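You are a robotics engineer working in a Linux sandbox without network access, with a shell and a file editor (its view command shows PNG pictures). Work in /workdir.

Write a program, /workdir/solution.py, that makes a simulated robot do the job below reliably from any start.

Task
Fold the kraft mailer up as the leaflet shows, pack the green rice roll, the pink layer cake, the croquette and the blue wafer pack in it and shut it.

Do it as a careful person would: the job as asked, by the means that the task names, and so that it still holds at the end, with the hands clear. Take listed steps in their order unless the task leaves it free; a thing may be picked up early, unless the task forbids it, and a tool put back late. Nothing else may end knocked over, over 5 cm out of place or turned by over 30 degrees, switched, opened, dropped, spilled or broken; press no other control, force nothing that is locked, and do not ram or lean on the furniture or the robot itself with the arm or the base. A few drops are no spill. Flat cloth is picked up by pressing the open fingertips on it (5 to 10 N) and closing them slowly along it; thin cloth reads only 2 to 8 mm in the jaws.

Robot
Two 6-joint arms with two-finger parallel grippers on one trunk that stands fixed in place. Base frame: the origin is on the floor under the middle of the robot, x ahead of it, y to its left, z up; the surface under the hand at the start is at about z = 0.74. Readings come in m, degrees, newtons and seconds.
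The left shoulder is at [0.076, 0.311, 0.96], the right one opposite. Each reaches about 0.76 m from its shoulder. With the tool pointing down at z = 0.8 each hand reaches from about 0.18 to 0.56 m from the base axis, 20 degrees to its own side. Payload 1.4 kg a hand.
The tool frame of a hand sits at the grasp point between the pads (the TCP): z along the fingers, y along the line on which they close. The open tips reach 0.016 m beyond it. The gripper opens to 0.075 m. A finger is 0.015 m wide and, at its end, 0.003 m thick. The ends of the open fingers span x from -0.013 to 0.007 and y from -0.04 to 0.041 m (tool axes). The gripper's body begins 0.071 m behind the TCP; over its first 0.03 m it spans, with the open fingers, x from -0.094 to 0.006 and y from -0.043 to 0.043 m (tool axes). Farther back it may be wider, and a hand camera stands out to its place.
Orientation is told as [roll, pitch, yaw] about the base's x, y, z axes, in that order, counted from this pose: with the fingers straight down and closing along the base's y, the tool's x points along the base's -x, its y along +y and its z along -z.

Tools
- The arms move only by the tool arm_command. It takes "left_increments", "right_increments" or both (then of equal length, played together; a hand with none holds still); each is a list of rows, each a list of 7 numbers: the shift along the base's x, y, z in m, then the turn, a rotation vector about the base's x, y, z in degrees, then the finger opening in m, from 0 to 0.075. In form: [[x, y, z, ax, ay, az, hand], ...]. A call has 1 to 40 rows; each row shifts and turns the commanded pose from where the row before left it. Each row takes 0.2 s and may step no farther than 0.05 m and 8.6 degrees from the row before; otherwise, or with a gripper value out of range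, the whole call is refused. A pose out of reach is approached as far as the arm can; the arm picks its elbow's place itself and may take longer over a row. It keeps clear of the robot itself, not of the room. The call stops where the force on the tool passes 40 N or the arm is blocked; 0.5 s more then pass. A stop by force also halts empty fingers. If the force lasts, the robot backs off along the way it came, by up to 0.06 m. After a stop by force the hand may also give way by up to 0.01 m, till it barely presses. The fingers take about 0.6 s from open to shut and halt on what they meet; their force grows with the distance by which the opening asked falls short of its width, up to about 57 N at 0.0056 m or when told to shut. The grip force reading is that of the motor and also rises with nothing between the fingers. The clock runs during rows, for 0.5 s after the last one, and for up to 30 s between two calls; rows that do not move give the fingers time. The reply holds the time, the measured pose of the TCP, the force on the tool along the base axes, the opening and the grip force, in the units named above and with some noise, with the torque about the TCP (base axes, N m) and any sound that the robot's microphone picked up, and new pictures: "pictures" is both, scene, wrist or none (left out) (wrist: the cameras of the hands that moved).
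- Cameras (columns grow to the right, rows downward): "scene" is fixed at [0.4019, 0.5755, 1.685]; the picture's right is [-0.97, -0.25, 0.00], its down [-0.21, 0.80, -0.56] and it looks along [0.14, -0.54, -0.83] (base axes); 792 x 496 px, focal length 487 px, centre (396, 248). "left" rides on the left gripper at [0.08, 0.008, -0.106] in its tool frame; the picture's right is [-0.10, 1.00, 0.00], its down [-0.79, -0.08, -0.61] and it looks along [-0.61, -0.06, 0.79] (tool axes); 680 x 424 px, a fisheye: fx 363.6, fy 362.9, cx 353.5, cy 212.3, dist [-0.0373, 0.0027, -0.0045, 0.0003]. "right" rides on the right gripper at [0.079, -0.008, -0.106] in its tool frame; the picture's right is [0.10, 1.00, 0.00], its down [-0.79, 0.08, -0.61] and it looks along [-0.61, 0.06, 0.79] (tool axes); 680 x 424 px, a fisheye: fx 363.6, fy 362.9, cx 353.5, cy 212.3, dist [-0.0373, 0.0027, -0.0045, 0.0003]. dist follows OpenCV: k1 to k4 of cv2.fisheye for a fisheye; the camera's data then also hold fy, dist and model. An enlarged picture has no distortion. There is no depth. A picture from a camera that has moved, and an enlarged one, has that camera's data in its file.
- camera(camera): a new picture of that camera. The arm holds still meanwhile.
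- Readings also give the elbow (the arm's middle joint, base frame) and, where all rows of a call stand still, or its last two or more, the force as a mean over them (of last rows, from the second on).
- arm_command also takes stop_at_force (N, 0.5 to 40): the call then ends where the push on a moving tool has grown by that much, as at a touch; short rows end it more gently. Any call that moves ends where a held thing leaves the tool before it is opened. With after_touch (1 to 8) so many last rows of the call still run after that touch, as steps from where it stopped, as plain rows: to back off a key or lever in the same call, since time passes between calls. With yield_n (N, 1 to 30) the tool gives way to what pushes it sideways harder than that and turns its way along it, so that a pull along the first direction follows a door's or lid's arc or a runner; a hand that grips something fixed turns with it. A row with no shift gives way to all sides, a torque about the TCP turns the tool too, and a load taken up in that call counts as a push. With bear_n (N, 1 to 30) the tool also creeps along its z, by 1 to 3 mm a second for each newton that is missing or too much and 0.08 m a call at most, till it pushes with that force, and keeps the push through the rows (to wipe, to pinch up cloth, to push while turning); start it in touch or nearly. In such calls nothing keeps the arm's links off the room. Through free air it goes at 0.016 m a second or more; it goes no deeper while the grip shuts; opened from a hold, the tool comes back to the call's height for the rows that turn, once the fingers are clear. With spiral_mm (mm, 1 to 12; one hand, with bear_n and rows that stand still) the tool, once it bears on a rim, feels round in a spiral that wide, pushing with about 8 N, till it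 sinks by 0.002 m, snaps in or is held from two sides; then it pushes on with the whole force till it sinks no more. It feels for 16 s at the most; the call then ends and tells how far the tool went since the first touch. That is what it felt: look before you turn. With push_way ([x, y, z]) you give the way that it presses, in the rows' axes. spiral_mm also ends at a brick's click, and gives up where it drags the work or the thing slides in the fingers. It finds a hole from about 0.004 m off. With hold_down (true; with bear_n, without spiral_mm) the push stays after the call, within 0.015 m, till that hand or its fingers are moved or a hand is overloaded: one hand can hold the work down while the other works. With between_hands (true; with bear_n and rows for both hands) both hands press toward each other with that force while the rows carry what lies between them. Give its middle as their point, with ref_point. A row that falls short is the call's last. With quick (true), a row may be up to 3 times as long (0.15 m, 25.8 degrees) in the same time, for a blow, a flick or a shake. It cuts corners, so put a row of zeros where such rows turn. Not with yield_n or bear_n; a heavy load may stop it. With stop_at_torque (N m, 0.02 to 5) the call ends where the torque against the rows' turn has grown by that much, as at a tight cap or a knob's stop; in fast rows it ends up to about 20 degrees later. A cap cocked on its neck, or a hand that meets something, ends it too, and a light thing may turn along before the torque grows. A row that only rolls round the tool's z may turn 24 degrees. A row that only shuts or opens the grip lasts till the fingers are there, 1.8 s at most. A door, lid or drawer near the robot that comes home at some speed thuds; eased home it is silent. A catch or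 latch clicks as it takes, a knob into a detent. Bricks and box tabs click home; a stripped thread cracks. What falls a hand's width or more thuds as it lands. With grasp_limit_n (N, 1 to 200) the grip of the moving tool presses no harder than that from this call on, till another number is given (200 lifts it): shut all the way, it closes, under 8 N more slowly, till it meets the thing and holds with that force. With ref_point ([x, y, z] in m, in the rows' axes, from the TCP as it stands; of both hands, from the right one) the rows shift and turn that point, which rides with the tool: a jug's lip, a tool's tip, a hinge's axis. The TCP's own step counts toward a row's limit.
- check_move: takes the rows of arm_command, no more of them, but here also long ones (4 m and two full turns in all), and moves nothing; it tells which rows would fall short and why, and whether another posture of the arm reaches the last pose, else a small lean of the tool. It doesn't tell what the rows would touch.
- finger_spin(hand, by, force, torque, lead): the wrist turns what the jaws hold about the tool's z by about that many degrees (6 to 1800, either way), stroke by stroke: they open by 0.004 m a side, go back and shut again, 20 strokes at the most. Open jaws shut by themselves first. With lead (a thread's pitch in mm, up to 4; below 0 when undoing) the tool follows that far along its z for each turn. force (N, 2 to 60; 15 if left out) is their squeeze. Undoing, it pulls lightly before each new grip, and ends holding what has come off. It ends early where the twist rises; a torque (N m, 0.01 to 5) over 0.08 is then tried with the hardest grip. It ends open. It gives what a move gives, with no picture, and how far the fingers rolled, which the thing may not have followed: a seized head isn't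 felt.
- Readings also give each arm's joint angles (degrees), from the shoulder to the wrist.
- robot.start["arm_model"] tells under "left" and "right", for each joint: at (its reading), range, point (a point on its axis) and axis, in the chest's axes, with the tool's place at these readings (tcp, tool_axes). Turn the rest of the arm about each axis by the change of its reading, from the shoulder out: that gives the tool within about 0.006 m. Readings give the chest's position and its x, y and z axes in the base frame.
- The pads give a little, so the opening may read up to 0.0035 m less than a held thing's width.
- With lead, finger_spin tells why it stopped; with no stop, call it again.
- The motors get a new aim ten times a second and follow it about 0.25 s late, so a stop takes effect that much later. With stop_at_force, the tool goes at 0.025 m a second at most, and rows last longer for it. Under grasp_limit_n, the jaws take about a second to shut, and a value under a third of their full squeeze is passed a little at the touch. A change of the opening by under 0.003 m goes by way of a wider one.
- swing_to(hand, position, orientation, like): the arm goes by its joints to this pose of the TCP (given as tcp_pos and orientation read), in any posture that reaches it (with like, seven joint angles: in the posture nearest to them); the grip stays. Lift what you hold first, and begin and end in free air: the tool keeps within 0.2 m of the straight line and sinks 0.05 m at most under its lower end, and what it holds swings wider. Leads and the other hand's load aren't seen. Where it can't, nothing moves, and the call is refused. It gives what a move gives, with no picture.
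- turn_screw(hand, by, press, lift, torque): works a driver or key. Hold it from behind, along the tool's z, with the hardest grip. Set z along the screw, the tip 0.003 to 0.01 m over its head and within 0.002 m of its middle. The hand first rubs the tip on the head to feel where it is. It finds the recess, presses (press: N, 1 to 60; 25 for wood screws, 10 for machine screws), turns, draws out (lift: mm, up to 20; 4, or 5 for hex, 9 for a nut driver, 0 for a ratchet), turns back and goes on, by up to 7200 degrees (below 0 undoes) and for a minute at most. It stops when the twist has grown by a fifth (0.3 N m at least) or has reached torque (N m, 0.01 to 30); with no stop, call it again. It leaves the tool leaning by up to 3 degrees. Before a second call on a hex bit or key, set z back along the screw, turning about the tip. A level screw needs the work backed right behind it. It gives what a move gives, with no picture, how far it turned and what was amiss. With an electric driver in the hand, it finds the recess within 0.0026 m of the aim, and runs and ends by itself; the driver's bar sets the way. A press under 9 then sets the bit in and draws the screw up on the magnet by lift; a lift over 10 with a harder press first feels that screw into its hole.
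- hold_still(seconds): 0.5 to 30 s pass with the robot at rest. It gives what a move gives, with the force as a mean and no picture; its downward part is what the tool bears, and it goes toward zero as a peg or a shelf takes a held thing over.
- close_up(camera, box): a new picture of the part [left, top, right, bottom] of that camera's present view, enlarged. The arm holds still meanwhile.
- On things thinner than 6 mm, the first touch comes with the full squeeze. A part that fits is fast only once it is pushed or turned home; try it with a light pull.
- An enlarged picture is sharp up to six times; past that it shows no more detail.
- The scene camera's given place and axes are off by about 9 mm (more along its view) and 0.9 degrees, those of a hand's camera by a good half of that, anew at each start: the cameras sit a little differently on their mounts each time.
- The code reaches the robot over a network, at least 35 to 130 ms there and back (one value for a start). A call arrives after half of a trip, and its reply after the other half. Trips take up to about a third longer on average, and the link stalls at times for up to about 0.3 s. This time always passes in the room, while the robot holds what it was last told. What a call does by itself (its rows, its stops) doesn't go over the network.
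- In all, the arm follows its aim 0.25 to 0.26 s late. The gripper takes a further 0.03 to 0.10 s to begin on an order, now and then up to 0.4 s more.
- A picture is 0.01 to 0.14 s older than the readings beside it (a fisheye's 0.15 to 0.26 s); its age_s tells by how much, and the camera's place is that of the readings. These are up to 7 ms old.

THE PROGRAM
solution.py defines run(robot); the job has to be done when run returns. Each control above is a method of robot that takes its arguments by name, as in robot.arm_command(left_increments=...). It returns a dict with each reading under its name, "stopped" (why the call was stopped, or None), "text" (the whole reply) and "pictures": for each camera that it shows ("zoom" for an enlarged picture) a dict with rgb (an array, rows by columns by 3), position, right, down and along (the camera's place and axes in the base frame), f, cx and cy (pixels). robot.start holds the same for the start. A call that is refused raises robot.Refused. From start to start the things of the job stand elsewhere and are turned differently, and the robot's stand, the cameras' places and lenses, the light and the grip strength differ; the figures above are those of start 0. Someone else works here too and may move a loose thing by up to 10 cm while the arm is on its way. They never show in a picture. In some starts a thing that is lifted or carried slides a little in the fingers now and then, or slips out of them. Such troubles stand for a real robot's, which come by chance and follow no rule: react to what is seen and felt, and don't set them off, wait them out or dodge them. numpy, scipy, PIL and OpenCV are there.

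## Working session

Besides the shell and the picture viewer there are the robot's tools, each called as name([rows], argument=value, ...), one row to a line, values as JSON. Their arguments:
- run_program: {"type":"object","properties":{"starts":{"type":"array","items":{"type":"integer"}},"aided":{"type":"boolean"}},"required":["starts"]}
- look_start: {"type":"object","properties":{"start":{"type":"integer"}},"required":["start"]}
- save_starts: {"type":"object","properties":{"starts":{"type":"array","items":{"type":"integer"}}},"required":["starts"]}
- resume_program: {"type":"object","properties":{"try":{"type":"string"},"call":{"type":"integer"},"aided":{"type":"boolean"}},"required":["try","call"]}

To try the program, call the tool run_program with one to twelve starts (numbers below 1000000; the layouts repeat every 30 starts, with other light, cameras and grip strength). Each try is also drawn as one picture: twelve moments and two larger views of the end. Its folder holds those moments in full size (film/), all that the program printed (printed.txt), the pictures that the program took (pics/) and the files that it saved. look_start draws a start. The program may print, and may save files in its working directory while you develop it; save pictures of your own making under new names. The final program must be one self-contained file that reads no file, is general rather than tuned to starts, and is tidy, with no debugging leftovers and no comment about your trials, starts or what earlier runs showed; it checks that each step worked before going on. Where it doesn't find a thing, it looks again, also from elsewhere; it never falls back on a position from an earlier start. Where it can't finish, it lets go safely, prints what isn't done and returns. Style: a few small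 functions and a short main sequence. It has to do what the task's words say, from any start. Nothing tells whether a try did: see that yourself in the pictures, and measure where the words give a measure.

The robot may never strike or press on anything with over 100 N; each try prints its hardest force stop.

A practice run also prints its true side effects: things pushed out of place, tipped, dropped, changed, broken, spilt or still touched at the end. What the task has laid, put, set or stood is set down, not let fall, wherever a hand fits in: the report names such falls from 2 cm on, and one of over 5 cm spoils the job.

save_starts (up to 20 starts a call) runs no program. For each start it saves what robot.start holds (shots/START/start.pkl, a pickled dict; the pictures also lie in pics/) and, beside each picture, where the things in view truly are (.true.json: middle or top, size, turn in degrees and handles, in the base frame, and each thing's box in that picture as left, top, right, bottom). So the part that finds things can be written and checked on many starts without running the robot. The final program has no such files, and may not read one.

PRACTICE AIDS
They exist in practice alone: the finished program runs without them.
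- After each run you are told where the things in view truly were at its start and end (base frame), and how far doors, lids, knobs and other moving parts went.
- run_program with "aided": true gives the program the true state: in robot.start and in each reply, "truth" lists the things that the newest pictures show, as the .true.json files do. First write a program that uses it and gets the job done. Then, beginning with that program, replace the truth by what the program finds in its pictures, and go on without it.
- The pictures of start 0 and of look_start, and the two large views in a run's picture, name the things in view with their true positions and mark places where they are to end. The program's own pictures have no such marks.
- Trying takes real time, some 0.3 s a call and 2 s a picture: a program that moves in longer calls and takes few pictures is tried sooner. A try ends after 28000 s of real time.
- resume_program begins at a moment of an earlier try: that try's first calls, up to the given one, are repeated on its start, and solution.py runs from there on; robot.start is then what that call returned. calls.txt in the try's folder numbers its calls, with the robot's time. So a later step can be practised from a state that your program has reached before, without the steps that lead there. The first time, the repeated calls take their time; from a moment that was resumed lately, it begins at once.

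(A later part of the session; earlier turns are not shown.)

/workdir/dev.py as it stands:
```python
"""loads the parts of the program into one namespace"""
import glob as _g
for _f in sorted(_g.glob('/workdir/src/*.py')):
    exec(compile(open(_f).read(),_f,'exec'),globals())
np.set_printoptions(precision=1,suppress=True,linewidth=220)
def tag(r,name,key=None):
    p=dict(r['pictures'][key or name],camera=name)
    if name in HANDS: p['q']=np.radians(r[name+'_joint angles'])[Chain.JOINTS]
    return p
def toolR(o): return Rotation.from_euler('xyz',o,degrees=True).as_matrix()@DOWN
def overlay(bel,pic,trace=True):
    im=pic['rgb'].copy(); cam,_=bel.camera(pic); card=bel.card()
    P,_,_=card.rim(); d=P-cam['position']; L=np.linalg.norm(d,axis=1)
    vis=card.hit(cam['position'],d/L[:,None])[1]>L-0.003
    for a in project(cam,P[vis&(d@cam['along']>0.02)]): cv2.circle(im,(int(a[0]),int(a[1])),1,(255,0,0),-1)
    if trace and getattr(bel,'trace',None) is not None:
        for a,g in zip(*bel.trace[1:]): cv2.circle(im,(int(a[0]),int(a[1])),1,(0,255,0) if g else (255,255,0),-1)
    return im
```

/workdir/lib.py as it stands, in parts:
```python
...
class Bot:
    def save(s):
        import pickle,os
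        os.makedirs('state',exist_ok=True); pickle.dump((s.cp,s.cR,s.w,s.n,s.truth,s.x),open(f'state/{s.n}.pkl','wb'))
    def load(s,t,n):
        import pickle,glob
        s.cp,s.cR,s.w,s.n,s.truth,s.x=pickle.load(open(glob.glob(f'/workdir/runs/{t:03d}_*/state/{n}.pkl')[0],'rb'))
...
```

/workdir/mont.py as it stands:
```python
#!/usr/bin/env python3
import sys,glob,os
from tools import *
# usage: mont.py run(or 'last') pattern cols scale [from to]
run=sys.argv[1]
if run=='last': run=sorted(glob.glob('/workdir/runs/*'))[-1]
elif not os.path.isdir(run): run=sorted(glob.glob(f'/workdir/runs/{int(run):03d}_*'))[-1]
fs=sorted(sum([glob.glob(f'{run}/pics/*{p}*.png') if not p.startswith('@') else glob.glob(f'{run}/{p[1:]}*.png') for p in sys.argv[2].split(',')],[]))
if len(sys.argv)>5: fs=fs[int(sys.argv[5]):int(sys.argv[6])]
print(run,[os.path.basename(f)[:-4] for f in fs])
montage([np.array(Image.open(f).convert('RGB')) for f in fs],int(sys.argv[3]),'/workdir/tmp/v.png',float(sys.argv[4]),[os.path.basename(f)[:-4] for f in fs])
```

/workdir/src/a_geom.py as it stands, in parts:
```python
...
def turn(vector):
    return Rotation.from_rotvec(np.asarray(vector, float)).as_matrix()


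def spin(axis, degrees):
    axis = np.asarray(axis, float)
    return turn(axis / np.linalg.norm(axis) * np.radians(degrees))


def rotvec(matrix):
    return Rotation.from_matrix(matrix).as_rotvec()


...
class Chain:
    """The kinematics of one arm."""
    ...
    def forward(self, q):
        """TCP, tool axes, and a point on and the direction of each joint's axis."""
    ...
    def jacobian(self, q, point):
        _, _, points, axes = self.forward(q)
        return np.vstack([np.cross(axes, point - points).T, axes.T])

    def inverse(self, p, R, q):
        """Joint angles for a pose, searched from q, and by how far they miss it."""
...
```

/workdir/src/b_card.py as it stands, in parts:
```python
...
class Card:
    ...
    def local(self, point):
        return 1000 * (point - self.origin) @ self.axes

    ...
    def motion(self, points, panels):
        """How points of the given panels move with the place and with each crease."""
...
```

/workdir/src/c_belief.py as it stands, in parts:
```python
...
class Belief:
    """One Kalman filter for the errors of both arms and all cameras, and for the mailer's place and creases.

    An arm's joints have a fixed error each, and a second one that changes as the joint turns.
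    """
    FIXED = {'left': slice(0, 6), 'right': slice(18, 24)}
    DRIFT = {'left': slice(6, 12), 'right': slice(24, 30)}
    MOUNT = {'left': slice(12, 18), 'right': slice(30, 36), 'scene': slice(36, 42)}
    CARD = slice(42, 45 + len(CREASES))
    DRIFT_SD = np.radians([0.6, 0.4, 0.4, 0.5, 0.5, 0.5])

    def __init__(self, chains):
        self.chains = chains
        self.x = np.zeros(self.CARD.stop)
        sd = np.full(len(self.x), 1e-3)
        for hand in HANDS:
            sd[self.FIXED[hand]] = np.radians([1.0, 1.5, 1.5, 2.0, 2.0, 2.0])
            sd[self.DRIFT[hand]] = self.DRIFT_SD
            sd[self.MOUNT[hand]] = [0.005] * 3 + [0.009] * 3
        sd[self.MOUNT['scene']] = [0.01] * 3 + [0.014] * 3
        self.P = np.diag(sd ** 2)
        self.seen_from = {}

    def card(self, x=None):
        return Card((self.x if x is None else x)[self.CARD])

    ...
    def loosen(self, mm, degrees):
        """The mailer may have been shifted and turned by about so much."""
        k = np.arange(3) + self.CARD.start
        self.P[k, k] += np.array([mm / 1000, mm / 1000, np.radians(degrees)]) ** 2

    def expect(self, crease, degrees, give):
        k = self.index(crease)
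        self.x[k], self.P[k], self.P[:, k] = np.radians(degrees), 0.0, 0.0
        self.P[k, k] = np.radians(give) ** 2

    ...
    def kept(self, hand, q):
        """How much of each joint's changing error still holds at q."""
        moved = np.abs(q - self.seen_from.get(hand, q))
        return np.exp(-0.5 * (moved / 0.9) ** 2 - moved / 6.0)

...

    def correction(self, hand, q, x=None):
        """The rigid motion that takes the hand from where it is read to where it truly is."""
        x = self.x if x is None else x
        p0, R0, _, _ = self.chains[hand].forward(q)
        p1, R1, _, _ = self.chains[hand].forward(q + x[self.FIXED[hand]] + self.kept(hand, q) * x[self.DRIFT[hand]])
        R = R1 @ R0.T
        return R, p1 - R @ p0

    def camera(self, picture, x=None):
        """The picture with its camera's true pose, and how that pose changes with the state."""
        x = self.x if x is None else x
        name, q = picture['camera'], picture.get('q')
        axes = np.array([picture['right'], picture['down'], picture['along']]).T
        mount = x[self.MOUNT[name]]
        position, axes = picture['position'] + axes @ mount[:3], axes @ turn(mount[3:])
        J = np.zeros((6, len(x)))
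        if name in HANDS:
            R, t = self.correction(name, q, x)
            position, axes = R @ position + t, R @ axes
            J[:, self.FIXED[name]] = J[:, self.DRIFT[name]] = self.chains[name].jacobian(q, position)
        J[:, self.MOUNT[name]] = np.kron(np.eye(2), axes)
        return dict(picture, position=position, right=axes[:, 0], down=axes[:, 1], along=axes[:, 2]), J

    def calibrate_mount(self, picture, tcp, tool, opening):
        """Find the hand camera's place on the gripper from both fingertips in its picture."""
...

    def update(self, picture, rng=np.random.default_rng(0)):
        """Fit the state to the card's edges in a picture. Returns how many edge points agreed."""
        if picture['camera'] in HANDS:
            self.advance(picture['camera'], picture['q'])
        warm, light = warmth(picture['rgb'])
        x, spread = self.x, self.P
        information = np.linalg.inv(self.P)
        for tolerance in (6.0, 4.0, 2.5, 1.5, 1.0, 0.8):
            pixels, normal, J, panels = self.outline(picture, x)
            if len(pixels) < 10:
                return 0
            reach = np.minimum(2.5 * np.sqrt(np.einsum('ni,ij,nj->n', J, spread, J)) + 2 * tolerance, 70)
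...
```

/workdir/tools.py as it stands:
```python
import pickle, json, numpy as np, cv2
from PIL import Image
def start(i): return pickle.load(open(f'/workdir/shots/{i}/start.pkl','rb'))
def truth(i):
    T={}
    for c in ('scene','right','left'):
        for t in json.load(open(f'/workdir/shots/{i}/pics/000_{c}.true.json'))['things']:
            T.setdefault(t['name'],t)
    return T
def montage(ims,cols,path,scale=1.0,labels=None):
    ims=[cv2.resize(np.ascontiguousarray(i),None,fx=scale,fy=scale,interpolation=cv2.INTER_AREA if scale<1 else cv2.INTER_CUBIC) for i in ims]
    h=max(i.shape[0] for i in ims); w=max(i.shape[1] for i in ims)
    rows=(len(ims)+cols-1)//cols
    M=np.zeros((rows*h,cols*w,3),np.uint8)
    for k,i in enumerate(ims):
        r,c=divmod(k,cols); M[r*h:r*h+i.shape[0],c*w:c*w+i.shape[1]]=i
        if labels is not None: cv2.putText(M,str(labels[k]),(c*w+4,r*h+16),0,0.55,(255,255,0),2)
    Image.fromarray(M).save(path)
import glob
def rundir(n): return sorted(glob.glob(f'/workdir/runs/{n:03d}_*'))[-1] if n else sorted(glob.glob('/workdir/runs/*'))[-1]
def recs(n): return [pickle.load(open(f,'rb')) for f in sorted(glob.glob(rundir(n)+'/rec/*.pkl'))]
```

```bash
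cd /workdir; python3 - <<'E'
s=open('src/c_belief.py').read()
s=s.replace("""    An arm's joints have a fixed error each, and a second one that changes as the joint turns.
""","""    Each joint has a fixed error, one that drifts as it turns, and play that trails its last motion.
    A posture is an array of two rows: the joints' readings, and the side (-1 to 1) their play is on.
""")
s=s.replace("""    FIXED = {'left': slice(0, 6), 'right': slice(18, 24)}
    DRIFT = {'left': slice(6, 12), 'right': slice(24, 30)}
    MOUNT = {'left': slice(12, 18), 'right': slice(30, 36), 'scene': slice(36, 42)}
    CARD = slice(42, 45 + len(CREASES))
    DRIFT_SD = np.radians([0.6, 0.4, 0.4, 0.5, 0.5, 0.5])
""","""    FIXED = {'left': slice(0, 6), 'right': slice(24, 30)}
    DRIFT = {'left': slice(6, 12), 'right': slice(30, 36)}
    PLAY = {'left': slice(12, 18), 'right': slice(36, 42)}
    MOUNT = {'left': slice(18, 24), 'right': slice(42, 48), 'scene': slice(48, 54)}
    CARD = slice(54, 57 + len(CREASES))
    DRIFT_SD = np.radians([0.5, 0.4, 0.4, 0.5, 0.5, 0.5])
""")
s=s.replace("""            sd[self.MOUNT[hand]] =""","""            self.x[self.PLAY[hand]], sd[self.PLAY[hand]] = np.radians(0.2), np.radians(0.15)
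            sd[self.MOUNT[hand]] =""")
s=s.replace("""    def correction(self, hand, q, x=None):
        \"\"\"The rigid motion that takes the hand from where it is read to where it truly is.\"\"\"
        x = self.x if x is None else x
        p0, R0, _, _ = self.chains[hand].forward(q)
        p1, R1, _, _ = self.chains[hand].forward(q + x[self.FIXED[hand]] + self.kept(hand, q) * x[self.DRIFT[hand]])
""","""    def joint_error(self, hand, posture, x=None):
        x = self.x if x is None else x
        return x[self.FIXED[hand]] + self.kept(hand, posture[0]) * x[self.DRIFT[hand]] - posture[1] * x[self.PLAY[hand]]

    def correction(self, hand, posture, x=None):
        \"\"\"The rigid motion that takes the hand from where it is read to where it truly is.\"\"\"
        p0, R0, _, _ = self.chains[hand].forward(posture[0])
        p1, R1, _, _ = self.chains[hand].forward(posture[0] + self.joint_error(hand, posture, x))
""")
s=s.replace("name, q = picture['camera'], picture.get('q')","name, posture = picture['camera'], picture.get('posture')")
s=s.replace("self.correction(name, q, x)","self.correction(name, posture, x)")
s=s.replace("""self.chains[name].jacobian(q, position)
""","""self.chains[name].jacobian(posture[0], position)
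            J[:, self.PLAY[name]] = -J[:, self.FIXED[name]] * posture[1]
""")
s=s.replace("picture['camera'], picture['q'])","picture['camera'], picture['posture'][0])")
s=s.replace("def update(self, picture, rng=np.random.default_rng(0)):","def update(self, picture):")
open('src/c_belief.py','w').write(s)
E
cat > src/d_rig.py <<'E'
# ---------------------------------------------------------------- moving

class Hand:
    """One arm's readings and the pose that it was last told."""
    LAG = np.radians([0.18, 0.45, 0.42, 0.35, 0.22, 0.22])

    def __init__(self, name, belief, reply):
        self.name, self.belief, self.chain = name, belief, belief.chains[name]
        self.sense = np.zeros(6)
        self.read(reply)
        self.told_opening = float(np.clip(self.opening, 0, 0.075))
        self.settle()

    def read(self, reply):
        self.q = np.radians(reply[self.name + '_joint angles'])[Chain.JOINTS]
        self.tcp = np.array(reply[self.name + '_tcp_pos'])
        self.tool = Rotation.from_euler('xyz', reply[self.name + '_orientation'], degrees=True).as_matrix() @ DOWN
        self.force = np.array(reply[self.name + '_wrist_force'])
        self.opening = reply[self.name + '_gripper_width']

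    def settle(self):
        """Take it that the arm has been told to stay where it is."""
        self.told = (self.tcp, self.tool)
        self.aim = self.pose()
        self.aim_q = self.q + self.belief.joint_error(self.name, self.posture())

    def posture(self):
        return np.array([self.q, self.sense])

    def pose(self):
        """Where the point between the fingertips truly is, and the tool's axes."""
        R, t = self.belief.correction(self.name, self.posture())
        return R @ (self.tcp + TIP * self.tool[:, 2]) + t, R @ self.tool

    def steer(self, tip, R):
        """The TCP pose to ask for so that the fingertips truly come to tip, friction and play allowed for."""
        q, miss = self.chain.inverse(tip - TIP * R[:, 2], R, self.aim_q)
        self.sense = np.clip(self.sense + (q - self.aim_q) / np.radians(0.25), -1, 1)
        self.aim, self.aim_q, self.miss = (tip, R), q, miss
        q = q - self.belief.joint_error(self.name, np.array([q, self.sense])) + self.sense * self.LAG
        return self.chain.forward(np.clip(q, *self.chain.limits.T))[:2]


class Rig:
    """The robot, moved by where its fingertips are truly to go."""

    def __init__(self, robot):
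        self.robot = robot
        start = robot.start
        self.belief = Belief({h: Chain(start['arm_model'][h], np.array(start['chest position'])) for h in HANDS})
        self.hands = {h: Hand(h, self.belief, start) for h in HANDS}

    def take(self, reply):
        for hand in self.hands.values():
            hand.read(reply)
        self.reply = reply
        return reply

    def picture(self, camera):
        picture = dict(self.take(self.robot.camera(camera=camera))['pictures'][camera], camera=camera)
        if camera in HANDS:
            picture['posture'] = self.hands[camera].posture()
        return picture

    def move(self, paths, speed=0.03, turning=7.5, rest=0, **options):
        """Lead each named hand through its list of (tip, axes, opening); None keeps what it had.

        The lists are played together. speed and turning are the most for one row.
        """
        rows = {name: [] for name in paths}
        for k in range(max(len(path) for path in paths.values())):
            legs, count = {}, 1
            for name, path in paths.items():
                hand = self.hands[name]
                tip, R, opening = path[min(k, len(path) - 1)]
                tip, R = hand.aim[0] if tip is None else tip, hand.aim[1] if R is None else R
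                opening = hand.told_opening if opening is None else opening
                swing = rotvec(R @ hand.aim[1].T)
                shift = tip - TIP * R[:, 2] - hand.aim[0] + TIP * hand.aim[1][:, 2]
                count = max(count, np.linalg.norm(shift) / speed, np.degrees(np.linalg.norm(swing)) / turning)
                legs[name] = (*hand.aim, hand.told_opening, tip, swing, opening)
            count = int(np.ceil(count - 1e-6))
            for name, (tip0, R0, opening0, tip, swing, opening) in legs.items():
                hand = self.hands[name]
                for s in np.arange(1, count + 1) / count:
                    p, R = hand.steer(tip0 + s * (tip - tip0), turn(s * swing) @ R0)
                    shift, angle = p - hand.told[0], np.degrees(rotvec(R @ hand.told[1].T))
                    cut = min(1.0, 0.049 / (np.linalg.norm(shift) + 1e-9), 8.5 / (np.linalg.norm(angle) + 1e-9))
                    hand.told = (hand.told[0] + cut * shift, turn(np.radians(cut * angle)) @ hand.told[1])
                    hand.told_opening = float(np.clip(opening0 + s * (opening - opening0), 0, 0.075))
                    rows[name].append([*map(float, cut * shift), *map(float, cut * angle), hand.told_opening])
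        for name in paths:
            rows[name] += [[0.0] * 6 + [self.hands[name].told_opening]] * rest
        for first in range(0, len(next(iter(rows.values()))), 40):
            chunk = {name + '_increments': rows[name][first:first + 40] for name in paths}
            reply = self.take(self.robot.arm_command(**chunk, pictures='none', **options))
            if reply['stopped']:
                for name in paths:
                    self.hands[name].settle()
                return False
        return True


E
cat >> dev.py <<'E'
import pickle,os,time
from PIL import Image
class Proxy:
    """counts calls, keeps replies and the truth, saves the state for resuming"""
    def __init__(s,robot): s.r=robot; s.start=robot.start; s.n=0; s.truth={}; s.seen={}; s.Refused=robot.Refused; s.rig=None; s.note(robot.start)
    def note(s,r):
        if r.get('pictures') and r.get('truth'):
            s.seen={t['name'].replace('kraft mailer ',''):t for t in r['truth']}; s.truth.update(s.seen)
    def __getattr__(s,k):
        if k.startswith('__'): raise AttributeError(k)
        def f(**kw):
            r=getattr(s.r,k)(**kw); s.n+=1; s.note(r)
            os.makedirs('rec',exist_ok=True); pickle.dump(dict(r,call=k,kw=kw),open(f'rec/{s.n:04d}.pkl','wb'))
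            odd=[l for l in r['text'].split('\n') if not l.startswith(('clock','left_','right_','left joints','right joints','chest'))]
            if k not in('camera','close_up') and (odd or r['stopped']): print('  !',s.n,r['stopped'] or '',' | '.join(odd)[:330])
            return r
        return f
def checkpoint(rig,name=''):
    px=rig.robot; rig.robot=None; os.makedirs('ck',exist_ok=True)
    pickle.dump((rig,px.n,px.truth),open(f'ck/{px.n}.pkl','wb')); rig.robot=px
    if name: print('== ck',px.n,name,'t=%.0f'%rig.reply['clock'])
def begin(robot,resume=None):
    px=Proxy(robot)
    if resume:
        rig,px.n,px.truth=pickle.load(open(_g.glob(f'/workdir/runs/{resume[0]:03d}_*/ck/{resume[1]}.pkl')[0],'rb')); rig.robot=px
        return rig
    return Rig(px)
def short(n): return ''.join(w[0] for w in n.split())
TRUE={'front wall':'front','back wall':'back','lid':'lid','tuck flap':'tuck'}
for _s,_S in (('left','L'),('right','R')):
    for _a,_b in (('front ear','front ear'),('back ear','back ear'),('outer wall','outer'),('wall top','top'),('inner wall','inner'),('lid wing','wing')): TRUE[f'{_s} {_a}']=f'{_b} {_S}'
def ang(rig):
    s=rig.robot.seen; m=s.get('kraft mailer',{})
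    print('    T',m.get('centre'),m.get('yaw'),m.get('tilt'),{TRUE[n]:t['now'] for n,t in s.items() if 'now' in t and abs(t['now'])>0.5})
def adopt(rig,place=False):
    """copy the true crease angles (and place) into the belief"""
    b=rig.belief
    for n,t in rig.robot.seen.items():
        if 'now' in t: b.expect(TRUE[n],t['now'],0.3)
def hold(card,yaw,*tilts):
    """tool down with the camera towards azimuth yaw of the box frame, then tilted about box axes"""
    R=spin(UP,yaw-180)@DOWN
    for ax,d in tilts: R=spin({'u':[1,0,0],'v':[0,1,0],'z':UP}[ax],d)@R
    return card.axes@R
def say(rig,h,tag=''):
    H=rig.hands[h]; c=rig.belief.card(); p,R=H.pose()
    print(rig.robot.n,tag,h[0],'tip',c.local(p),'aim',c.local(H.aim[0]),'rot',np.degrees(rotvec(R@H.aim[1].T))@c.axes,'F',H.force@c.axes,'w %.1f'%(1000*H.opening),'MISS %.3f'%H.miss if getattr(H,'miss',0)>1e-3 else '')
def see(rig,cam,use=True):
    p=rig.picture(cam); rig.belief.trace=None
    if use=='truth': adopt(rig)
    n=rig.belief.update(p) if use else 0
    os.makedirs('ov',exist_ok=True); Image.fromarray(overlay(rig.belief,p)).save(f'ov/{rig.robot.n:04d}_{cam}.png'); checkpoint(rig)
    return p
def quickstart(robot):
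    rig=begin(robot); b=rig.belief; m=rig.robot.truth['kraft mailer']
    b.x[54:57]=[*m['centre'][:2],np.radians(m['yaw'])]; b.loosen(1,0.3)
    b.update(dict(robot.start['pictures']['scene'],camera='scene'))
    rig.move({h:[(np.array([0.36,s*0.16,0.9]),spin(UP,-s*35)@DOWN,0.075)] for h,s in (('left',1),('right',-1))},rest=1)
    for h in HANDS:
        p=rig.picture(h); H=rig.hands[h]
        print(h,b.calibrate_mount(p,H.tcp,H.tool,H.opening),b.update(p))
    return rig
E
cat > solution.py <<'E'
import sys
sys.path.insert(0,'/workdir')
from dev import *
def run(robot):
    rig=quickstart(robot); h='right'; B=rig.belief.card()
    def pose(vA,zA,roll,w,u=35):
        R=hold(B,0,('u',-roll)); y=R[:,1]*np.sign(R[:,1]@B.axes[:,1])
        return B.at(u,vA,zA)-y*w/2,R,w
    def G(*a,pic=False,**k):
        rig.move({h:[pose(*a)]},**k); say(rig,h,a)
        if pic: see(rig,h,False); ang(rig)
    rig.move({'left':[(np.array([0.3,0.35,1.0]),DOWN,0)],h:[pose(-52,60,0,0.075)]})
    G(-52,15,0,0.075); see(rig,h); B=rig.belief.card(); say(rig,h)
    G(-52,-6,-1.5,0.075,pic=True)
    G(-53,-6,-1.5,0.066)
    G(-54,-6,-1.5,0.060,pic=True)
    G(-54,-8,6,0.058,pic=True)
    G(-54,-8,14,0.056,pic=True)
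    G(-54,-8,22,0.04,pic=True)
    G(-54,-4,22,0.02,pic=True)
    G(-54,0,10,0.01,pic=True)
E
```

```text
(no output)
```

run_program(starts=[15], aided=true)

```text
start 15: the program crashed; ended at 2 s after 2 calls; force stops 0; side effects: none; picture: runs/011_start15/film.png
truly, at the start (base frame, m): kraft mailer middle [0.432, 0.083, 0.741], turned -72.0 degrees; green rice roll middle [0.443, 0.393, 0.754], turned -84.0 degrees; kraft mailer inside top [0.436, 0.085, 0.742], turned -72.0 degrees; pink layer cake middle [0.523, 0.396, 0.754], turned -93.0 degrees; croquette middle [0.41, -0.343, 0.754], turned 159.0 degrees; blue wafer pack middle [0.385, -0.419, 0.753], turned 168.0 degrees; kraft mailer left outer wall middle [0.394, 0.2, 0.741], turned to -0.0 degrees (shut 90.0, open 0.0); kraft mailer left front ear middle [0.313, 0.166, 0.741], turned to -0.0 degrees (shut 90.0, open 0.0); kraft mailer left wall top middle [0.384, 0.232, 0.741], turned to 0.0 degrees (shut 90.0, open 0.0); kraft mailer left inner wall middle [0.374, 0.263, 0.741], turned to 0.0 degrees (shut 90.0, open 0.0); kraft mailer right front ear middle [0.384, -0.053, 0.741], turned to -0.0 degrees (shut 90.0, open 0.0); kraft mailer front wall middle [0.348, 0.056, 0.741], turned to 0.0 degrees (shut 90.0, open 0.0); kraft mailer left back ear middle [0.48, 0.22, 0.741], turned to 0.0 degrees (shut 90.0, open 0.0); kraft mailer back wall middle [0.517, 0.111, 0.741], turned to -0.0 degrees (shut 90.0, open 0.0); kraft mailer right wall top middle [0.48, -0.065, 0.741], turned to 0.0 degrees (shut 90.0, open 0.0); kraft mailer right inner wall middle [0.49, -0.096, 0.741], turned to 0.0 degrees (shut 90.0, open 0.0)
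truly, at the end (base frame, m): kraft mailer middle [0.432, 0.083, 0.741], turned -72.0 degrees; green rice roll middle [0.443, 0.393, 0.754], turned -84.0 degrees; kraft mailer inside top [0.436, 0.085, 0.742], turned -72.0 degrees; pink layer cake middle [0.523, 0.396, 0.754], turned -93.0 degrees; croquette middle [0.41, -0.343, 0.754], turned 159.0 degrees; blue wafer pack middle [0.385, -0.419, 0.753], turned 168.0 degrees; kraft mailer left front ear middle [0.313, 0.166, 0.741], turned to -0.0 degrees (shut 90.0, open 0.0); kraft mailer left outer wall middle [0.394, 0.2, 0.741], turned to -0.0 degrees (shut 90.0, open 0.0); kraft mailer left wall top middle [0.384, 0.232, 0.741], turned to 0.0 degrees (shut 90.0, open 0.0); kraft mailer left inner wall middle [0.374, 0.263, 0.741], turned to 0.0 degrees (shut 90.0, open 0.0); kraft mailer front wall middle [0.348, 0.056, 0.741], turned to 0.0 degrees (shut 90.0, open 0.0); kraft mailer right front ear middle [0.384, -0.053, 0.741], turned to -0.0 degrees (shut 90.0, open 0.0); kraft mailer left back ear middle [0.48, 0.22, 0.741], turned to 0.0 degrees (shut 90.0, open 0.0); kraft mailer right inner wall middle [0.49, -0.096, 0.741], turned to 0.0 degrees (shut 90.0, open 0.0); kraft mailer right wall top middle [0.48, -0.065, 0.741], turned to 0.0 degrees (shut 90.0, open 0.0); kraft mailer back wall middle [0.517, 0.111, 0.741], turned to -0.0 degrees (shut 90.0, open 0.0)
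truly, parts that move: kraft mailer left outer wall turns from 90 (shut) to 0 (open) degrees: -0 at the start, -0 to -0 on the way, -0 at the end; kraft mailer left front ear turns from 90 (shut) to 0 (open) degrees: -0 at the start, -0 to -0 on the way, -0 at the end; kraft mailer left wall top turns from 90 (shut) to 0 (open) degrees: 0 at the start, 0 to 0 on the way, 0 at the end; kraft mailer left inner wall turns from 90 (shut) to 0 (open) degrees: 0 at the start, 0 to 0 on the way, 0 at the end; kraft mailer right front ear turns from 90 (shut) to 0 (open) degrees: -0 at the start, -0 to -0 on the way, -0 at the end; kraft mailer front wall turns from 90 (shut) to 0 (open) degrees: 0 at the start, 0 to 0 on the way, 0 at the end; kraft mailer left back ear turns from 90 (shut) to 0 (open) degrees: 0 at the start, 0 to 0 on the way, 0 at the end; kraft mailer back wall turns from 90 (shut) to 0 (open) degrees: -0 at the start, -0 to -0 on the way, -0 at the end
Traceback (most recent call last):
  File "solution.py", line 5, in run
    rig=quickstart(robot); h='right'; B=rig.belief.card()
  File "/workdir/dev.py", line 78, in quickstart
    p=rig.picture(h); H=rig.hands[h]
  File "/workdir/src/d_rig.py", line 60, in picture
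    picture = dict(self.take(self.robot.camera(camera=camera))['pictures'][camera], camera=camera)
                   ~~~~~~~~~^^^^^^^^^^^^^^^^^^^^^^^^^^^^^^^^^^
  File "/workdir/src/d_rig.py", line 55, in take
    hand.read(reply)
    ~~~~~~~~~^^^^^^^
  File "/workdir/src/d_rig.py", line 15, in read
    self.q = np.radians(reply[self.name + '_joint angles'])[Chain.JOINTS]
                        ~~~~~^^^^^^^^^^^^^^^^^^^^^^^^^^^^^
KeyError: 'left_joint angles'
```

```bash
cd /workdir; python3 mont.py last @ov/ 3 0.7 0 6
```

```text
/workdir/runs/011_start15 []Traceback (most recent call last):
  File "/workdir/mont.py", line 11, in <module>
    montage([np.array(Image.open(f).convert('RGB')) for f in fs],int(sys.argv[3]),'/workdir/tmp/v.png',float(sys.argv[4]),[os.path.basename(f)[:-4] for f in fs])
    ~~~~~~~^^^^^^^^^^^^^^^^^^^^^^^^^^^^^^^^^^^^^^^^^^^^^^^^^^^^^^^^^^^^^^^^^^^^^^^^^^^^^^^^^^^^^^^^^^^^^^^^^^^^^^^^^^^^^^^^^^^^^^^^^^^^^^^^^^^^^^^^^^^^^^^^^^^^^^
  File "/workdir/tools.py", line 12, in montage
    h=max(i.shape[0] for i in ims); w=max(i.shape[1] for i in ims)
ValueError: max() iterable argument is empty
```

View /workdir/tmp/v.png

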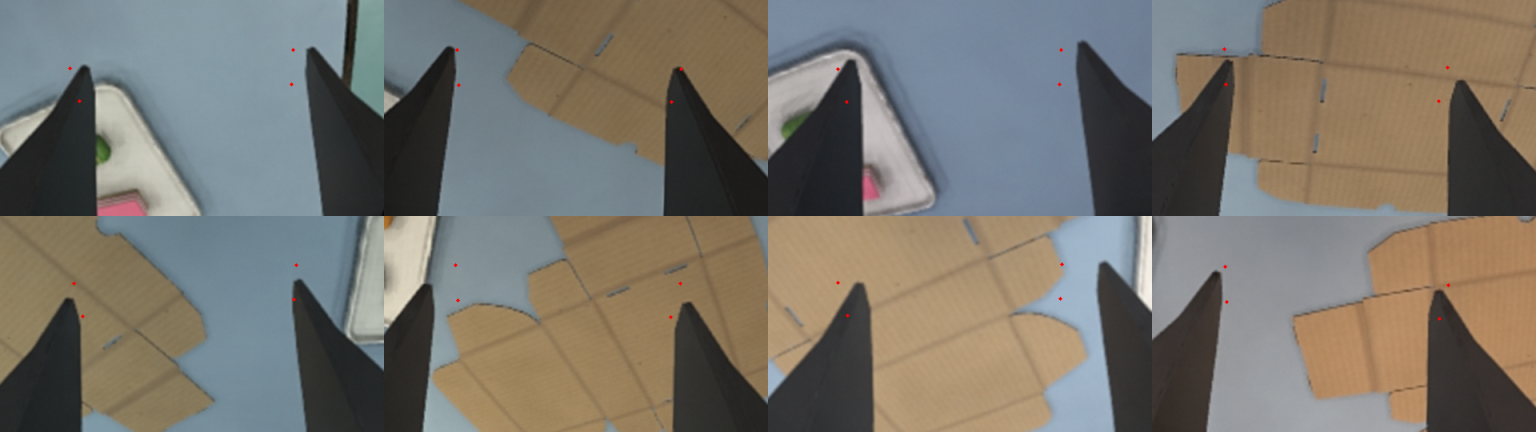

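```bash
cd /workdir; sed -i "s/picture = dict(self.take(self.robot.camera(camera=camera))\['pictures'\]/picture = dict(self.robot.camera(camera=camera)['pictures']/" src/d_rig.py; grep -n "picture = dict" src/d_rig.py
```

```text
60:        picture = dict(self.robot.camera(camera=camera)['pictures'][camera], camera=camera)
```

run_program(starts=[15], aided=true)

```text
start 15: the program ran to its end; ended at 17 s after 21 calls; force stops 0; side effects: none; picture: runs/012_start15/film.png
truly, at the start (base frame, m): kraft mailer middle [0.432, 0.083, 0.741], turned -72.0 degrees; green rice roll middle [0.443, 0.393, 0.754], turned -84.0 degrees; kraft mailer inside top [0.436, 0.085, 0.742], turned -72.0 degrees; pink layer cake middle [0.523, 0.396, 0.754], turned -93.0 degrees; croquette middle [0.41, -0.343, 0.754], turned 159.0 degrees; blue wafer pack middle [0.385, -0.419, 0.753], turned 168.0 degrees; kraft mailer left outer wall middle [0.394, 0.2, 0.741], turned to -0.0 degrees (shut 90.0, open 0.0); kraft mailer left front ear middle [0.313, 0.166, 0.741], turned to -0.0 degrees (shut 90.0, open 0.0); kraft mailer left wall top middle [0.384, 0.232, 0.741], turned to 0.0 degrees (shut 90.0, open 0.0); kraft mailer left inner wall middle [0.374, 0.263, 0.741], turned to 0.0 degrees (shut 90.0, open 0.0); kraft mailer right front ear middle [0.384, -0.053, 0.741], turned to -0.0 degrees (shut 90.0, open 0.0); kraft mailer front wall middle [0.348, 0.056, 0.741], turned to 0.0 degrees (shut 90.0, open 0.0); kraft mailer left back ear middle [0.48, 0.22, 0.741], turned to 0.0 degrees (shut 90.0, open 0.0); kraft mailer back wall middle [0.517, 0.111, 0.741], turned to -0.0 degrees (shut 90.0, open 0.0); kraft mailer right wall top middle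 [0.48, -0.065, 0.741], turned to 0.0 degrees (shut 90.0, open 0.0); kraft mailer right inner wall middle [0.49, -0.096, 0.741], turned to 0.0 degrees (shut 90.0, open 0.0)
truly, at the end (base frame, m): kraft mailer middle [0.44, 0.088, 0.741], turned -71.0 degrees; green rice roll middle [0.443, 0.393, 0.754], turned -84.0 degrees; kraft mailer inside top [0.444, 0.089, 0.742], turned -71.0 degrees; pink layer cake middle [0.523, 0.396, 0.754], turned -93.0 degrees; croquette middle [0.41, -0.343, 0.754], turned 159.0 degrees; blue wafer pack middle [0.385, -0.419, 0.753], turned 168.0 degrees; kraft mailer front wall middle [0.356, 0.059, 0.741], turned to 0.1 degrees (shut 90.0, open 0.0); kraft mailer right front ear middle [0.394, -0.049, 0.741], turned to 0.1 degrees (shut 90.0, open 0.0); kraft mailer right outer wall middle [0.48, -0.029, 0.741], turned to 0.0 degrees (shut 90.0, open 0.0); kraft mailer right wall top middle [0.49, -0.06, 0.741], turned to 0.0 degrees (shut 90.0, open 0.0); kraft mailer left front ear middle [0.32, 0.169, 0.741], turned to 0.0 degrees (shut 90.0, open 0.0); kraft mailer back wall middle [0.524, 0.117, 0.741], turned to -0.0 degrees (shut 90.0, open 0.0); kraft mailer right inner wall middle [0.501, -0.091, 0.741], turned to 0.0 degrees (shut 90.0, open 0.0); kraft mailer left outer wall middle [0.401, 0.204, 0.741], turned to 0.0 degrees (shut 90.0, open 0.0); kraft mailer right back ear middle [0.56, 0.007, 0.741], turned to 0.0 degrees (shut 90.0, open 0.0); kraft mailer left wall top middle [0.39, 0.236, 0.741], turned to 0.0 degrees (shut 90.0, open 0.0)
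truly, parts that move: kraft mailer left outer wall turns from 90 (shut) to 0 (open) degrees: -0 at the start, -0 to -0 on the way, 0 at the end; kraft mailer left front ear turns from 90 (shut) to 0 (open) degrees: -0 at the start, -0 to -0 on the way, 0 at the end; kraft mailer left wall top turns from 90 (shut) to 0 (open) degrees: 0 at the start, 0 to 0 on the way, 0 at the end; kraft mailer left inner wall turns from 90 (shut) to 0 (open) degrees: 0 at the start, 0 to 0 on the way, 0 at the end; kraft mailer right front ear turns from 90 (shut) to 0 (open) degrees: -0 at the start, -0 to 0.1 on the way, 0.1 at the end; kraft mailer front wall turns from 90 (shut) to 0 (open) degrees: 0 at the start, 0 to 0.1 on the way, 0.1 at the end; kraft mailer left back ear turns from 90 (shut) to 0 (open) degrees: 0 at the start, 0 to 0 on the way, 0 at the end; kraft mailer back wall turns from 90 (shut) to 0 (open) degrees: -0 at the start, -0 to -0 on the way, -0 at the end
left True 198
right True 176
5 (-52, 15, 0, 0.075) r tip [ 36.2 -90.9  14.2] aim [ 35.  -89.5  15. ] rot [ 0.1 -0.2 -0.1] F [-4.2  3.7 -0.9] w 75.2 
6  r tip [ 42.2 -91.9  10.4] aim [ 35.1 -89.   15. ] rot [-0.8 -0.7 -0.1] F [-4.2  3.7 -0.9] w 75.2 
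7 (-52, -6, -1.5, 0.075) r tip [ 37.7 -91.1  -2.1] aim [ 35.  -89.5  -7. ] rot [-0.3 -0.8 -0.2] F [-2.7  4.1  2.2] w 75.1 
    T [0.432, 0.084, 0.741] -72.0 0 {}
9 (-53, -6, -1.5, 0.066) r tip [ 36.8 -88.2  -2.6] aim [ 35.  -86.   -6.9] rot [ 0.  -0.9  0.2] F [ 3.4 -4.7  2.2] w 66.1 
10 (-54, -6, -1.5, 0.06) r tip [ 36.3 -85.5  -2.4] aim [ 35.  -84.   -6.8] rot [ 0.3 -0.7  0.2] F [ 1.9 -2.5  1.6] w 59.8 
    T [0.436, 0.085, 0.741] -71.0 0 {}
12 (-54, -8, 6, 0.058) r tip [ 35.6 -83.6   1. ] aim [ 35.  -82.8  -5. ] rot [-0.1 -0.3 -0.2] F [ 2.9 -4.7  1.9] w 58.2 
    T [0.437, 0.086, 0.741] -71.0 0 {}
14 (-54, -8, 14, 0.056) r tip [ 35.1 -83.7   4.3] aim [ 35.  -81.2  -1.2] rot [-0.1 -0.2 -0. ] F [  6.6 -11.8   2.2] w 55.7 
    T [0.436, 0.085, 0.741] -71.0 0 {}
16 (-54, -8, 22, 0.04) r tip [ 32.7 -71.2   1.5] aim [ 35.  -72.5  -0.5] rot [ 6.3  3.3 -0. ] F [-7.5  9.7  0.2] w 40.0 MISS 0.058
    T [0.44, 0.089, 0.741] -71.0 0 {}
18 (-54, -4, 22, 0.02) r tip [ 33.9 -63.1  -1.3] aim [ 35.  -63.3  -0.3] rot [ 7.5  4.1 -0.1] F [-5.7 10.2  0.1] w 19.4 MISS 0.055
    T [0.44, 0.088, 0.741] -71.0 0 {}
20 (-54, 0, 10, 0.01) r tip [ 33.7 -58.    2.5] aim [ 35.  -58.9   0.9] rot [0.4 0.  0.1] F [-5.2  8.9 -1.3] w 10.4 
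    T [0.44, 0.088, 0.741] -71.0 0 {}
```

```bash
cd /workdir; python3 mont.py last @ov/ 3 0.7 0 6
```

```text
/workdir/runs/012_start15 ['0006_right', '0008_right', '0011_right', '0013_right', '0015_right', '0017_right']
```

View /workdir/tmp/v.png

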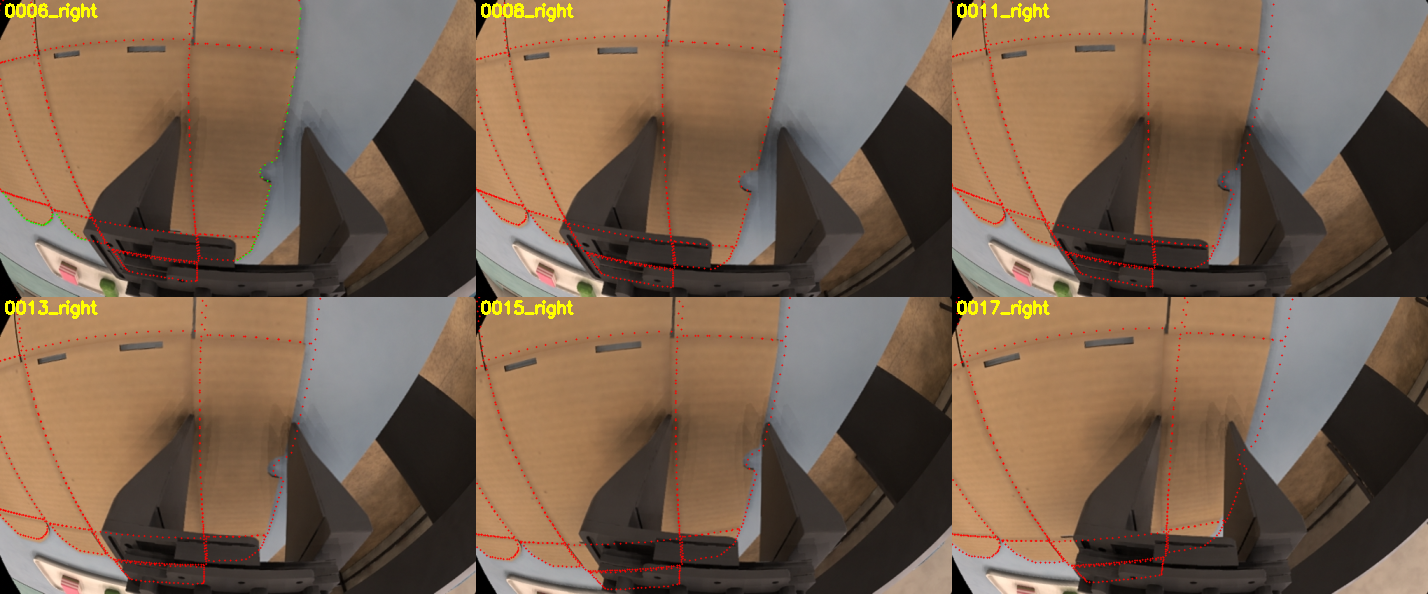

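```bash
cd /workdir; cat > solution.py <<'E'
import sys
sys.path.insert(0,'/workdir')
from dev import *
def run(robot):
    rig=begin(robot,(12,6)); h='right'; B=rig.belief.card()
    def pose(vA,zA,roll,w,u=35):
        R=hold(B,0,('u',-roll)); y=R[:,1]*np.sign(R[:,1]@B.axes[:,1])
        return B.at(u,vA,zA)-y*w/2,R,w
    def G(*a,pic=False,**k):
        rig.move({h:[pose(*a)]},**k); say(rig,h,a)
        if pic: see(rig,h,False); ang(rig)
    G(-52,-24,-1,0.075,pic=True)
    G(-53,-24,-1,0.066)
    G(-55,-24,-1,0.056,pic=True)
    G(-55,-24,3,0.054,pic=True)
    G(-55,-24,7,0.052,pic=True)
    G(-55,-20,14,0.050,pic=True)
    G(-55,-16,14,0.035,pic=True)
    G(-55,-10,14,0.02,pic=True)
    G(-55,-6,10,0.01,pic=True)
E
```

```text
(no output)
```

resume_program(try="012_start15", call=6, aided=true)

```text
start 15: the program ran to its end; ended at 20 s after 17 calls; force stops 0; side effects: order box front is still touched; picture: runs/013_start15/film.png
truly, at the start (base frame, m): kraft mailer middle [0.432, 0.083, 0.741], turned -72.0 degrees; green rice roll middle [0.443, 0.393, 0.754], turned -84.0 degrees; kraft mailer inside top [0.436, 0.085, 0.742], turned -72.0 degrees; pink layer cake middle [0.523, 0.396, 0.754], turned -93.0 degrees; croquette middle [0.41, -0.343, 0.754], turned 159.0 degrees; blue wafer pack middle [0.385, -0.419, 0.753], turned 168.0 degrees; kraft mailer left outer wall middle [0.394, 0.2, 0.741], turned to -0.0 degrees (shut 90.0, open 0.0); kraft mailer left front ear middle [0.313, 0.166, 0.741], turned to -0.0 degrees (shut 90.0, open 0.0); kraft mailer left wall top middle [0.384, 0.232, 0.741], turned to 0.0 degrees (shut 90.0, open 0.0); kraft mailer left inner wall middle [0.374, 0.263, 0.741], turned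 to 0.0 degrees (shut 90.0, open 0.0); kraft mailer right front ear middle [0.384, -0.053, 0.741], turned to -0.0 degrees (shut 90.0, open 0.0); kraft mailer front wall middle [0.348, 0.056, 0.741], turned to 0.0 degrees (shut 90.0, open 0.0); kraft mailer left back ear middle [0.48, 0.22, 0.741], turned to 0.0 degrees (shut 90.0, open 0.0); kraft mailer back wall middle [0.517, 0.111, 0.741], turned to -0.0 degrees (shut 90.0, open 0.0); kraft mailer right wall top middle [0.48, -0.065, 0.741], turned to 0.0 degrees (shut 90.0, open 0.0); kraft mailer right inner wall middle [0.49, -0.096, 0.741], turned to 0.0 degrees (shut 90.0, open 0.0)
truly, at the end (base frame, m): kraft mailer middle [0.449, 0.096, 0.741], turned -71.0 degrees; green rice roll middle [0.445, 0.404, 0.754], turned -86.0 degrees; kraft mailer inside top [0.452, 0.097, 0.742], turned -71.0 degrees; pink layer cake middle [0.525, 0.404, 0.754], turned -95.0 degrees; croquette middle [0.41, -0.343, 0.754], turned 159.0 degrees; blue wafer pack middle [0.385, -0.419, 0.753], turned 168.0 degrees; kraft mailer front wall middle [0.365, 0.067, 0.741], turned to 0.0 degrees (shut 90.0, open 0.0); kraft mailer right front ear middle [0.404, -0.041, 0.741], turned to 0.1 degrees (shut 90.0, open 0.0); kraft mailer right outer wall middle [0.489, -0.02, 0.741], turned to 0.0 degrees (shut 90.0, open 0.0); kraft mailer right wall top middle [0.5, -0.052, 0.741], turned to 0.0 degrees (shut 90.0, open 0.0); kraft mailer left front ear middle [0.328, 0.176, 0.741], turned to 0.1 degrees (shut 90.0, open 0.0); kraft mailer back wall middle [0.533, 0.125, 0.741], turned to -0.0 degrees (shut 90.0, open 0.0); kraft mailer right inner wall middle [0.511, -0.083, 0.741], turned to 0.0 degrees (shut 90.0, open 0.0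); kraft mailer right back ear middle [0.569, 0.016, 0.741], turned to 0.0 degrees (shut 90.0, open 0.0); kraft mailer left outer wall middle [0.408, 0.212, 0.741], turned to 0.0 degrees (shut 90.0, open 0.0); kraft mailer left wall top middle [0.397, 0.244, 0.741], turned to 0.0 degrees (shut 90.0, open 0.0)
truly, parts that move: kraft mailer left outer wall turns from 90 (shut) to 0 (open) degrees: -0 at the start, -0 to 0.1 on the way, 0 at the end; kraft mailer left front ear turns from 90 (shut) to 0 (open) degrees: -0 at the start, -0 to 0.1 on the way, 0.1 at the end; kraft mailer left wall top turns from 90 (shut) to 0 (open) degrees: 0 at the start, 0 to 0 on the way, 0 at the end; kraft mailer left inner wall turns from 90 (shut) to 0 (open) degrees: 0 at the start, 0 to 0 on the way, 0 at the end; kraft mailer right front ear turns from 90 (shut) to 0 (open) degrees: -0 at the start, -0 to 0.1 on the way, 0.1 at the end; kraft mailer front wall turns from 90 (shut) to 0 (open) degrees: 0 at the start, 0 to 0.4 on the way, 0 at the end; kraft mailer left back ear turns from 90 (shut) to 0 (open) degrees: 0 at the start, 0 to 0 on the way, 0 at the end; kraft mailer back wall turns from 90 (shut) to 0 (open) degrees: -0 at the start, -0.1 to -0 on the way, -0 at the end
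7 (-52, -24, -1, 0.075) r tip [ 37.7 -90.3  -3.4] aim [ 35.  -89.5 -24.7] rot [ 0.3 -1.7  0.1] F [-2.4  5.4  9. ] w 74.8 
    T [0.432, 0.084, 0.741] -72.0 0 {}
9 (-53, -24, -1, 0.066) r tip [ 36.8 -88.   -3.7] aim [ 35.  -86.  -24.6] rot [ 0.3 -1.5 -0. ] F [ 1.4 -4.9  8.1] w 66.1 
10 (-55, -24, -1, 0.056) r tip [ 34.9 -81.   -3.9] aim [ 35.  -83.  -24.5] rot [ 0.7 -1.2  0.1] F [ 1.1 -2.9  7.2] w 56.0 
    T [0.445, 0.086, 0.741] -73.0 0 {}
12 (-55, -24, 3, 0.054) r tip [ 34.8 -76.5  -2.5] aim [ 35.  -82.  -22.6] rot [ 1.8 -0.7 -0.1] F [ 2.  -5.1  7.7] w 54.1 
    T [0.448, 0.089, 0.741] -73.0 0 {}
14 (-55, -24, 7, 0.052) r tip [ 35.2 -75.6  -1. ] aim [ 35.  -80.8 -20.8] rot [ 1.4 -0.3 -0. ] F [ 2.3 -4.4  6.8] w 51.4 
    T [0.448, 0.089, 0.741] -73.0 0 {}
16 (-55, -20, 14, 0.05) r tip [ 35.8 -76.1   2.3] aim [ 35.  -79.3 -14. ] rot [ 1.  -0.5 -0.1] F [ 3.2 -5.1  5.5] w 50.2 
    T [0.448, 0.089, 0.741] -73.0 0 {}
18 (-55, -16, 14, 0.035) r tip [ 35.4 -73.2   1.4] aim [ 35.  -72.  -11.8] rot [ 0.  -0.4 -0.1] F [ 2.6 -6.   4.1] w 35.1 
    T [0.444, 0.088, 0.741] -73.0 0 {}
20 (-55, -10, 14, 0.02) r tip [ 22.4 -42.8  -1.4] aim [ 35.  -64.7  -7.6] rot [ 5.4  2.5 -0.2] F [ 4.3 -7.7  4.2] w 19.9 
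    T [0.458, 0.105, 0.741] -72.0 0 {}
22 (-55, -6, 10, 0.01) r tip [ 36.2 -60.6  -7.8] aim [ 35.  -59.9  -5.1] rot [-0.3 -0.2 -0.2] F [-7.2 11.9 -2.9] w 9.7 
    T [0.449, 0.096, 0.741] -71.0 0 {}
```

```bash
cd /workdir; python3 mont.py last @ov/ 3 0.7 0 6
```

```text
/workdir/runs/013_start15 ['0008_right', '0011_right', '0013_right', '0015_right', '0017_right', '0019_right']
```

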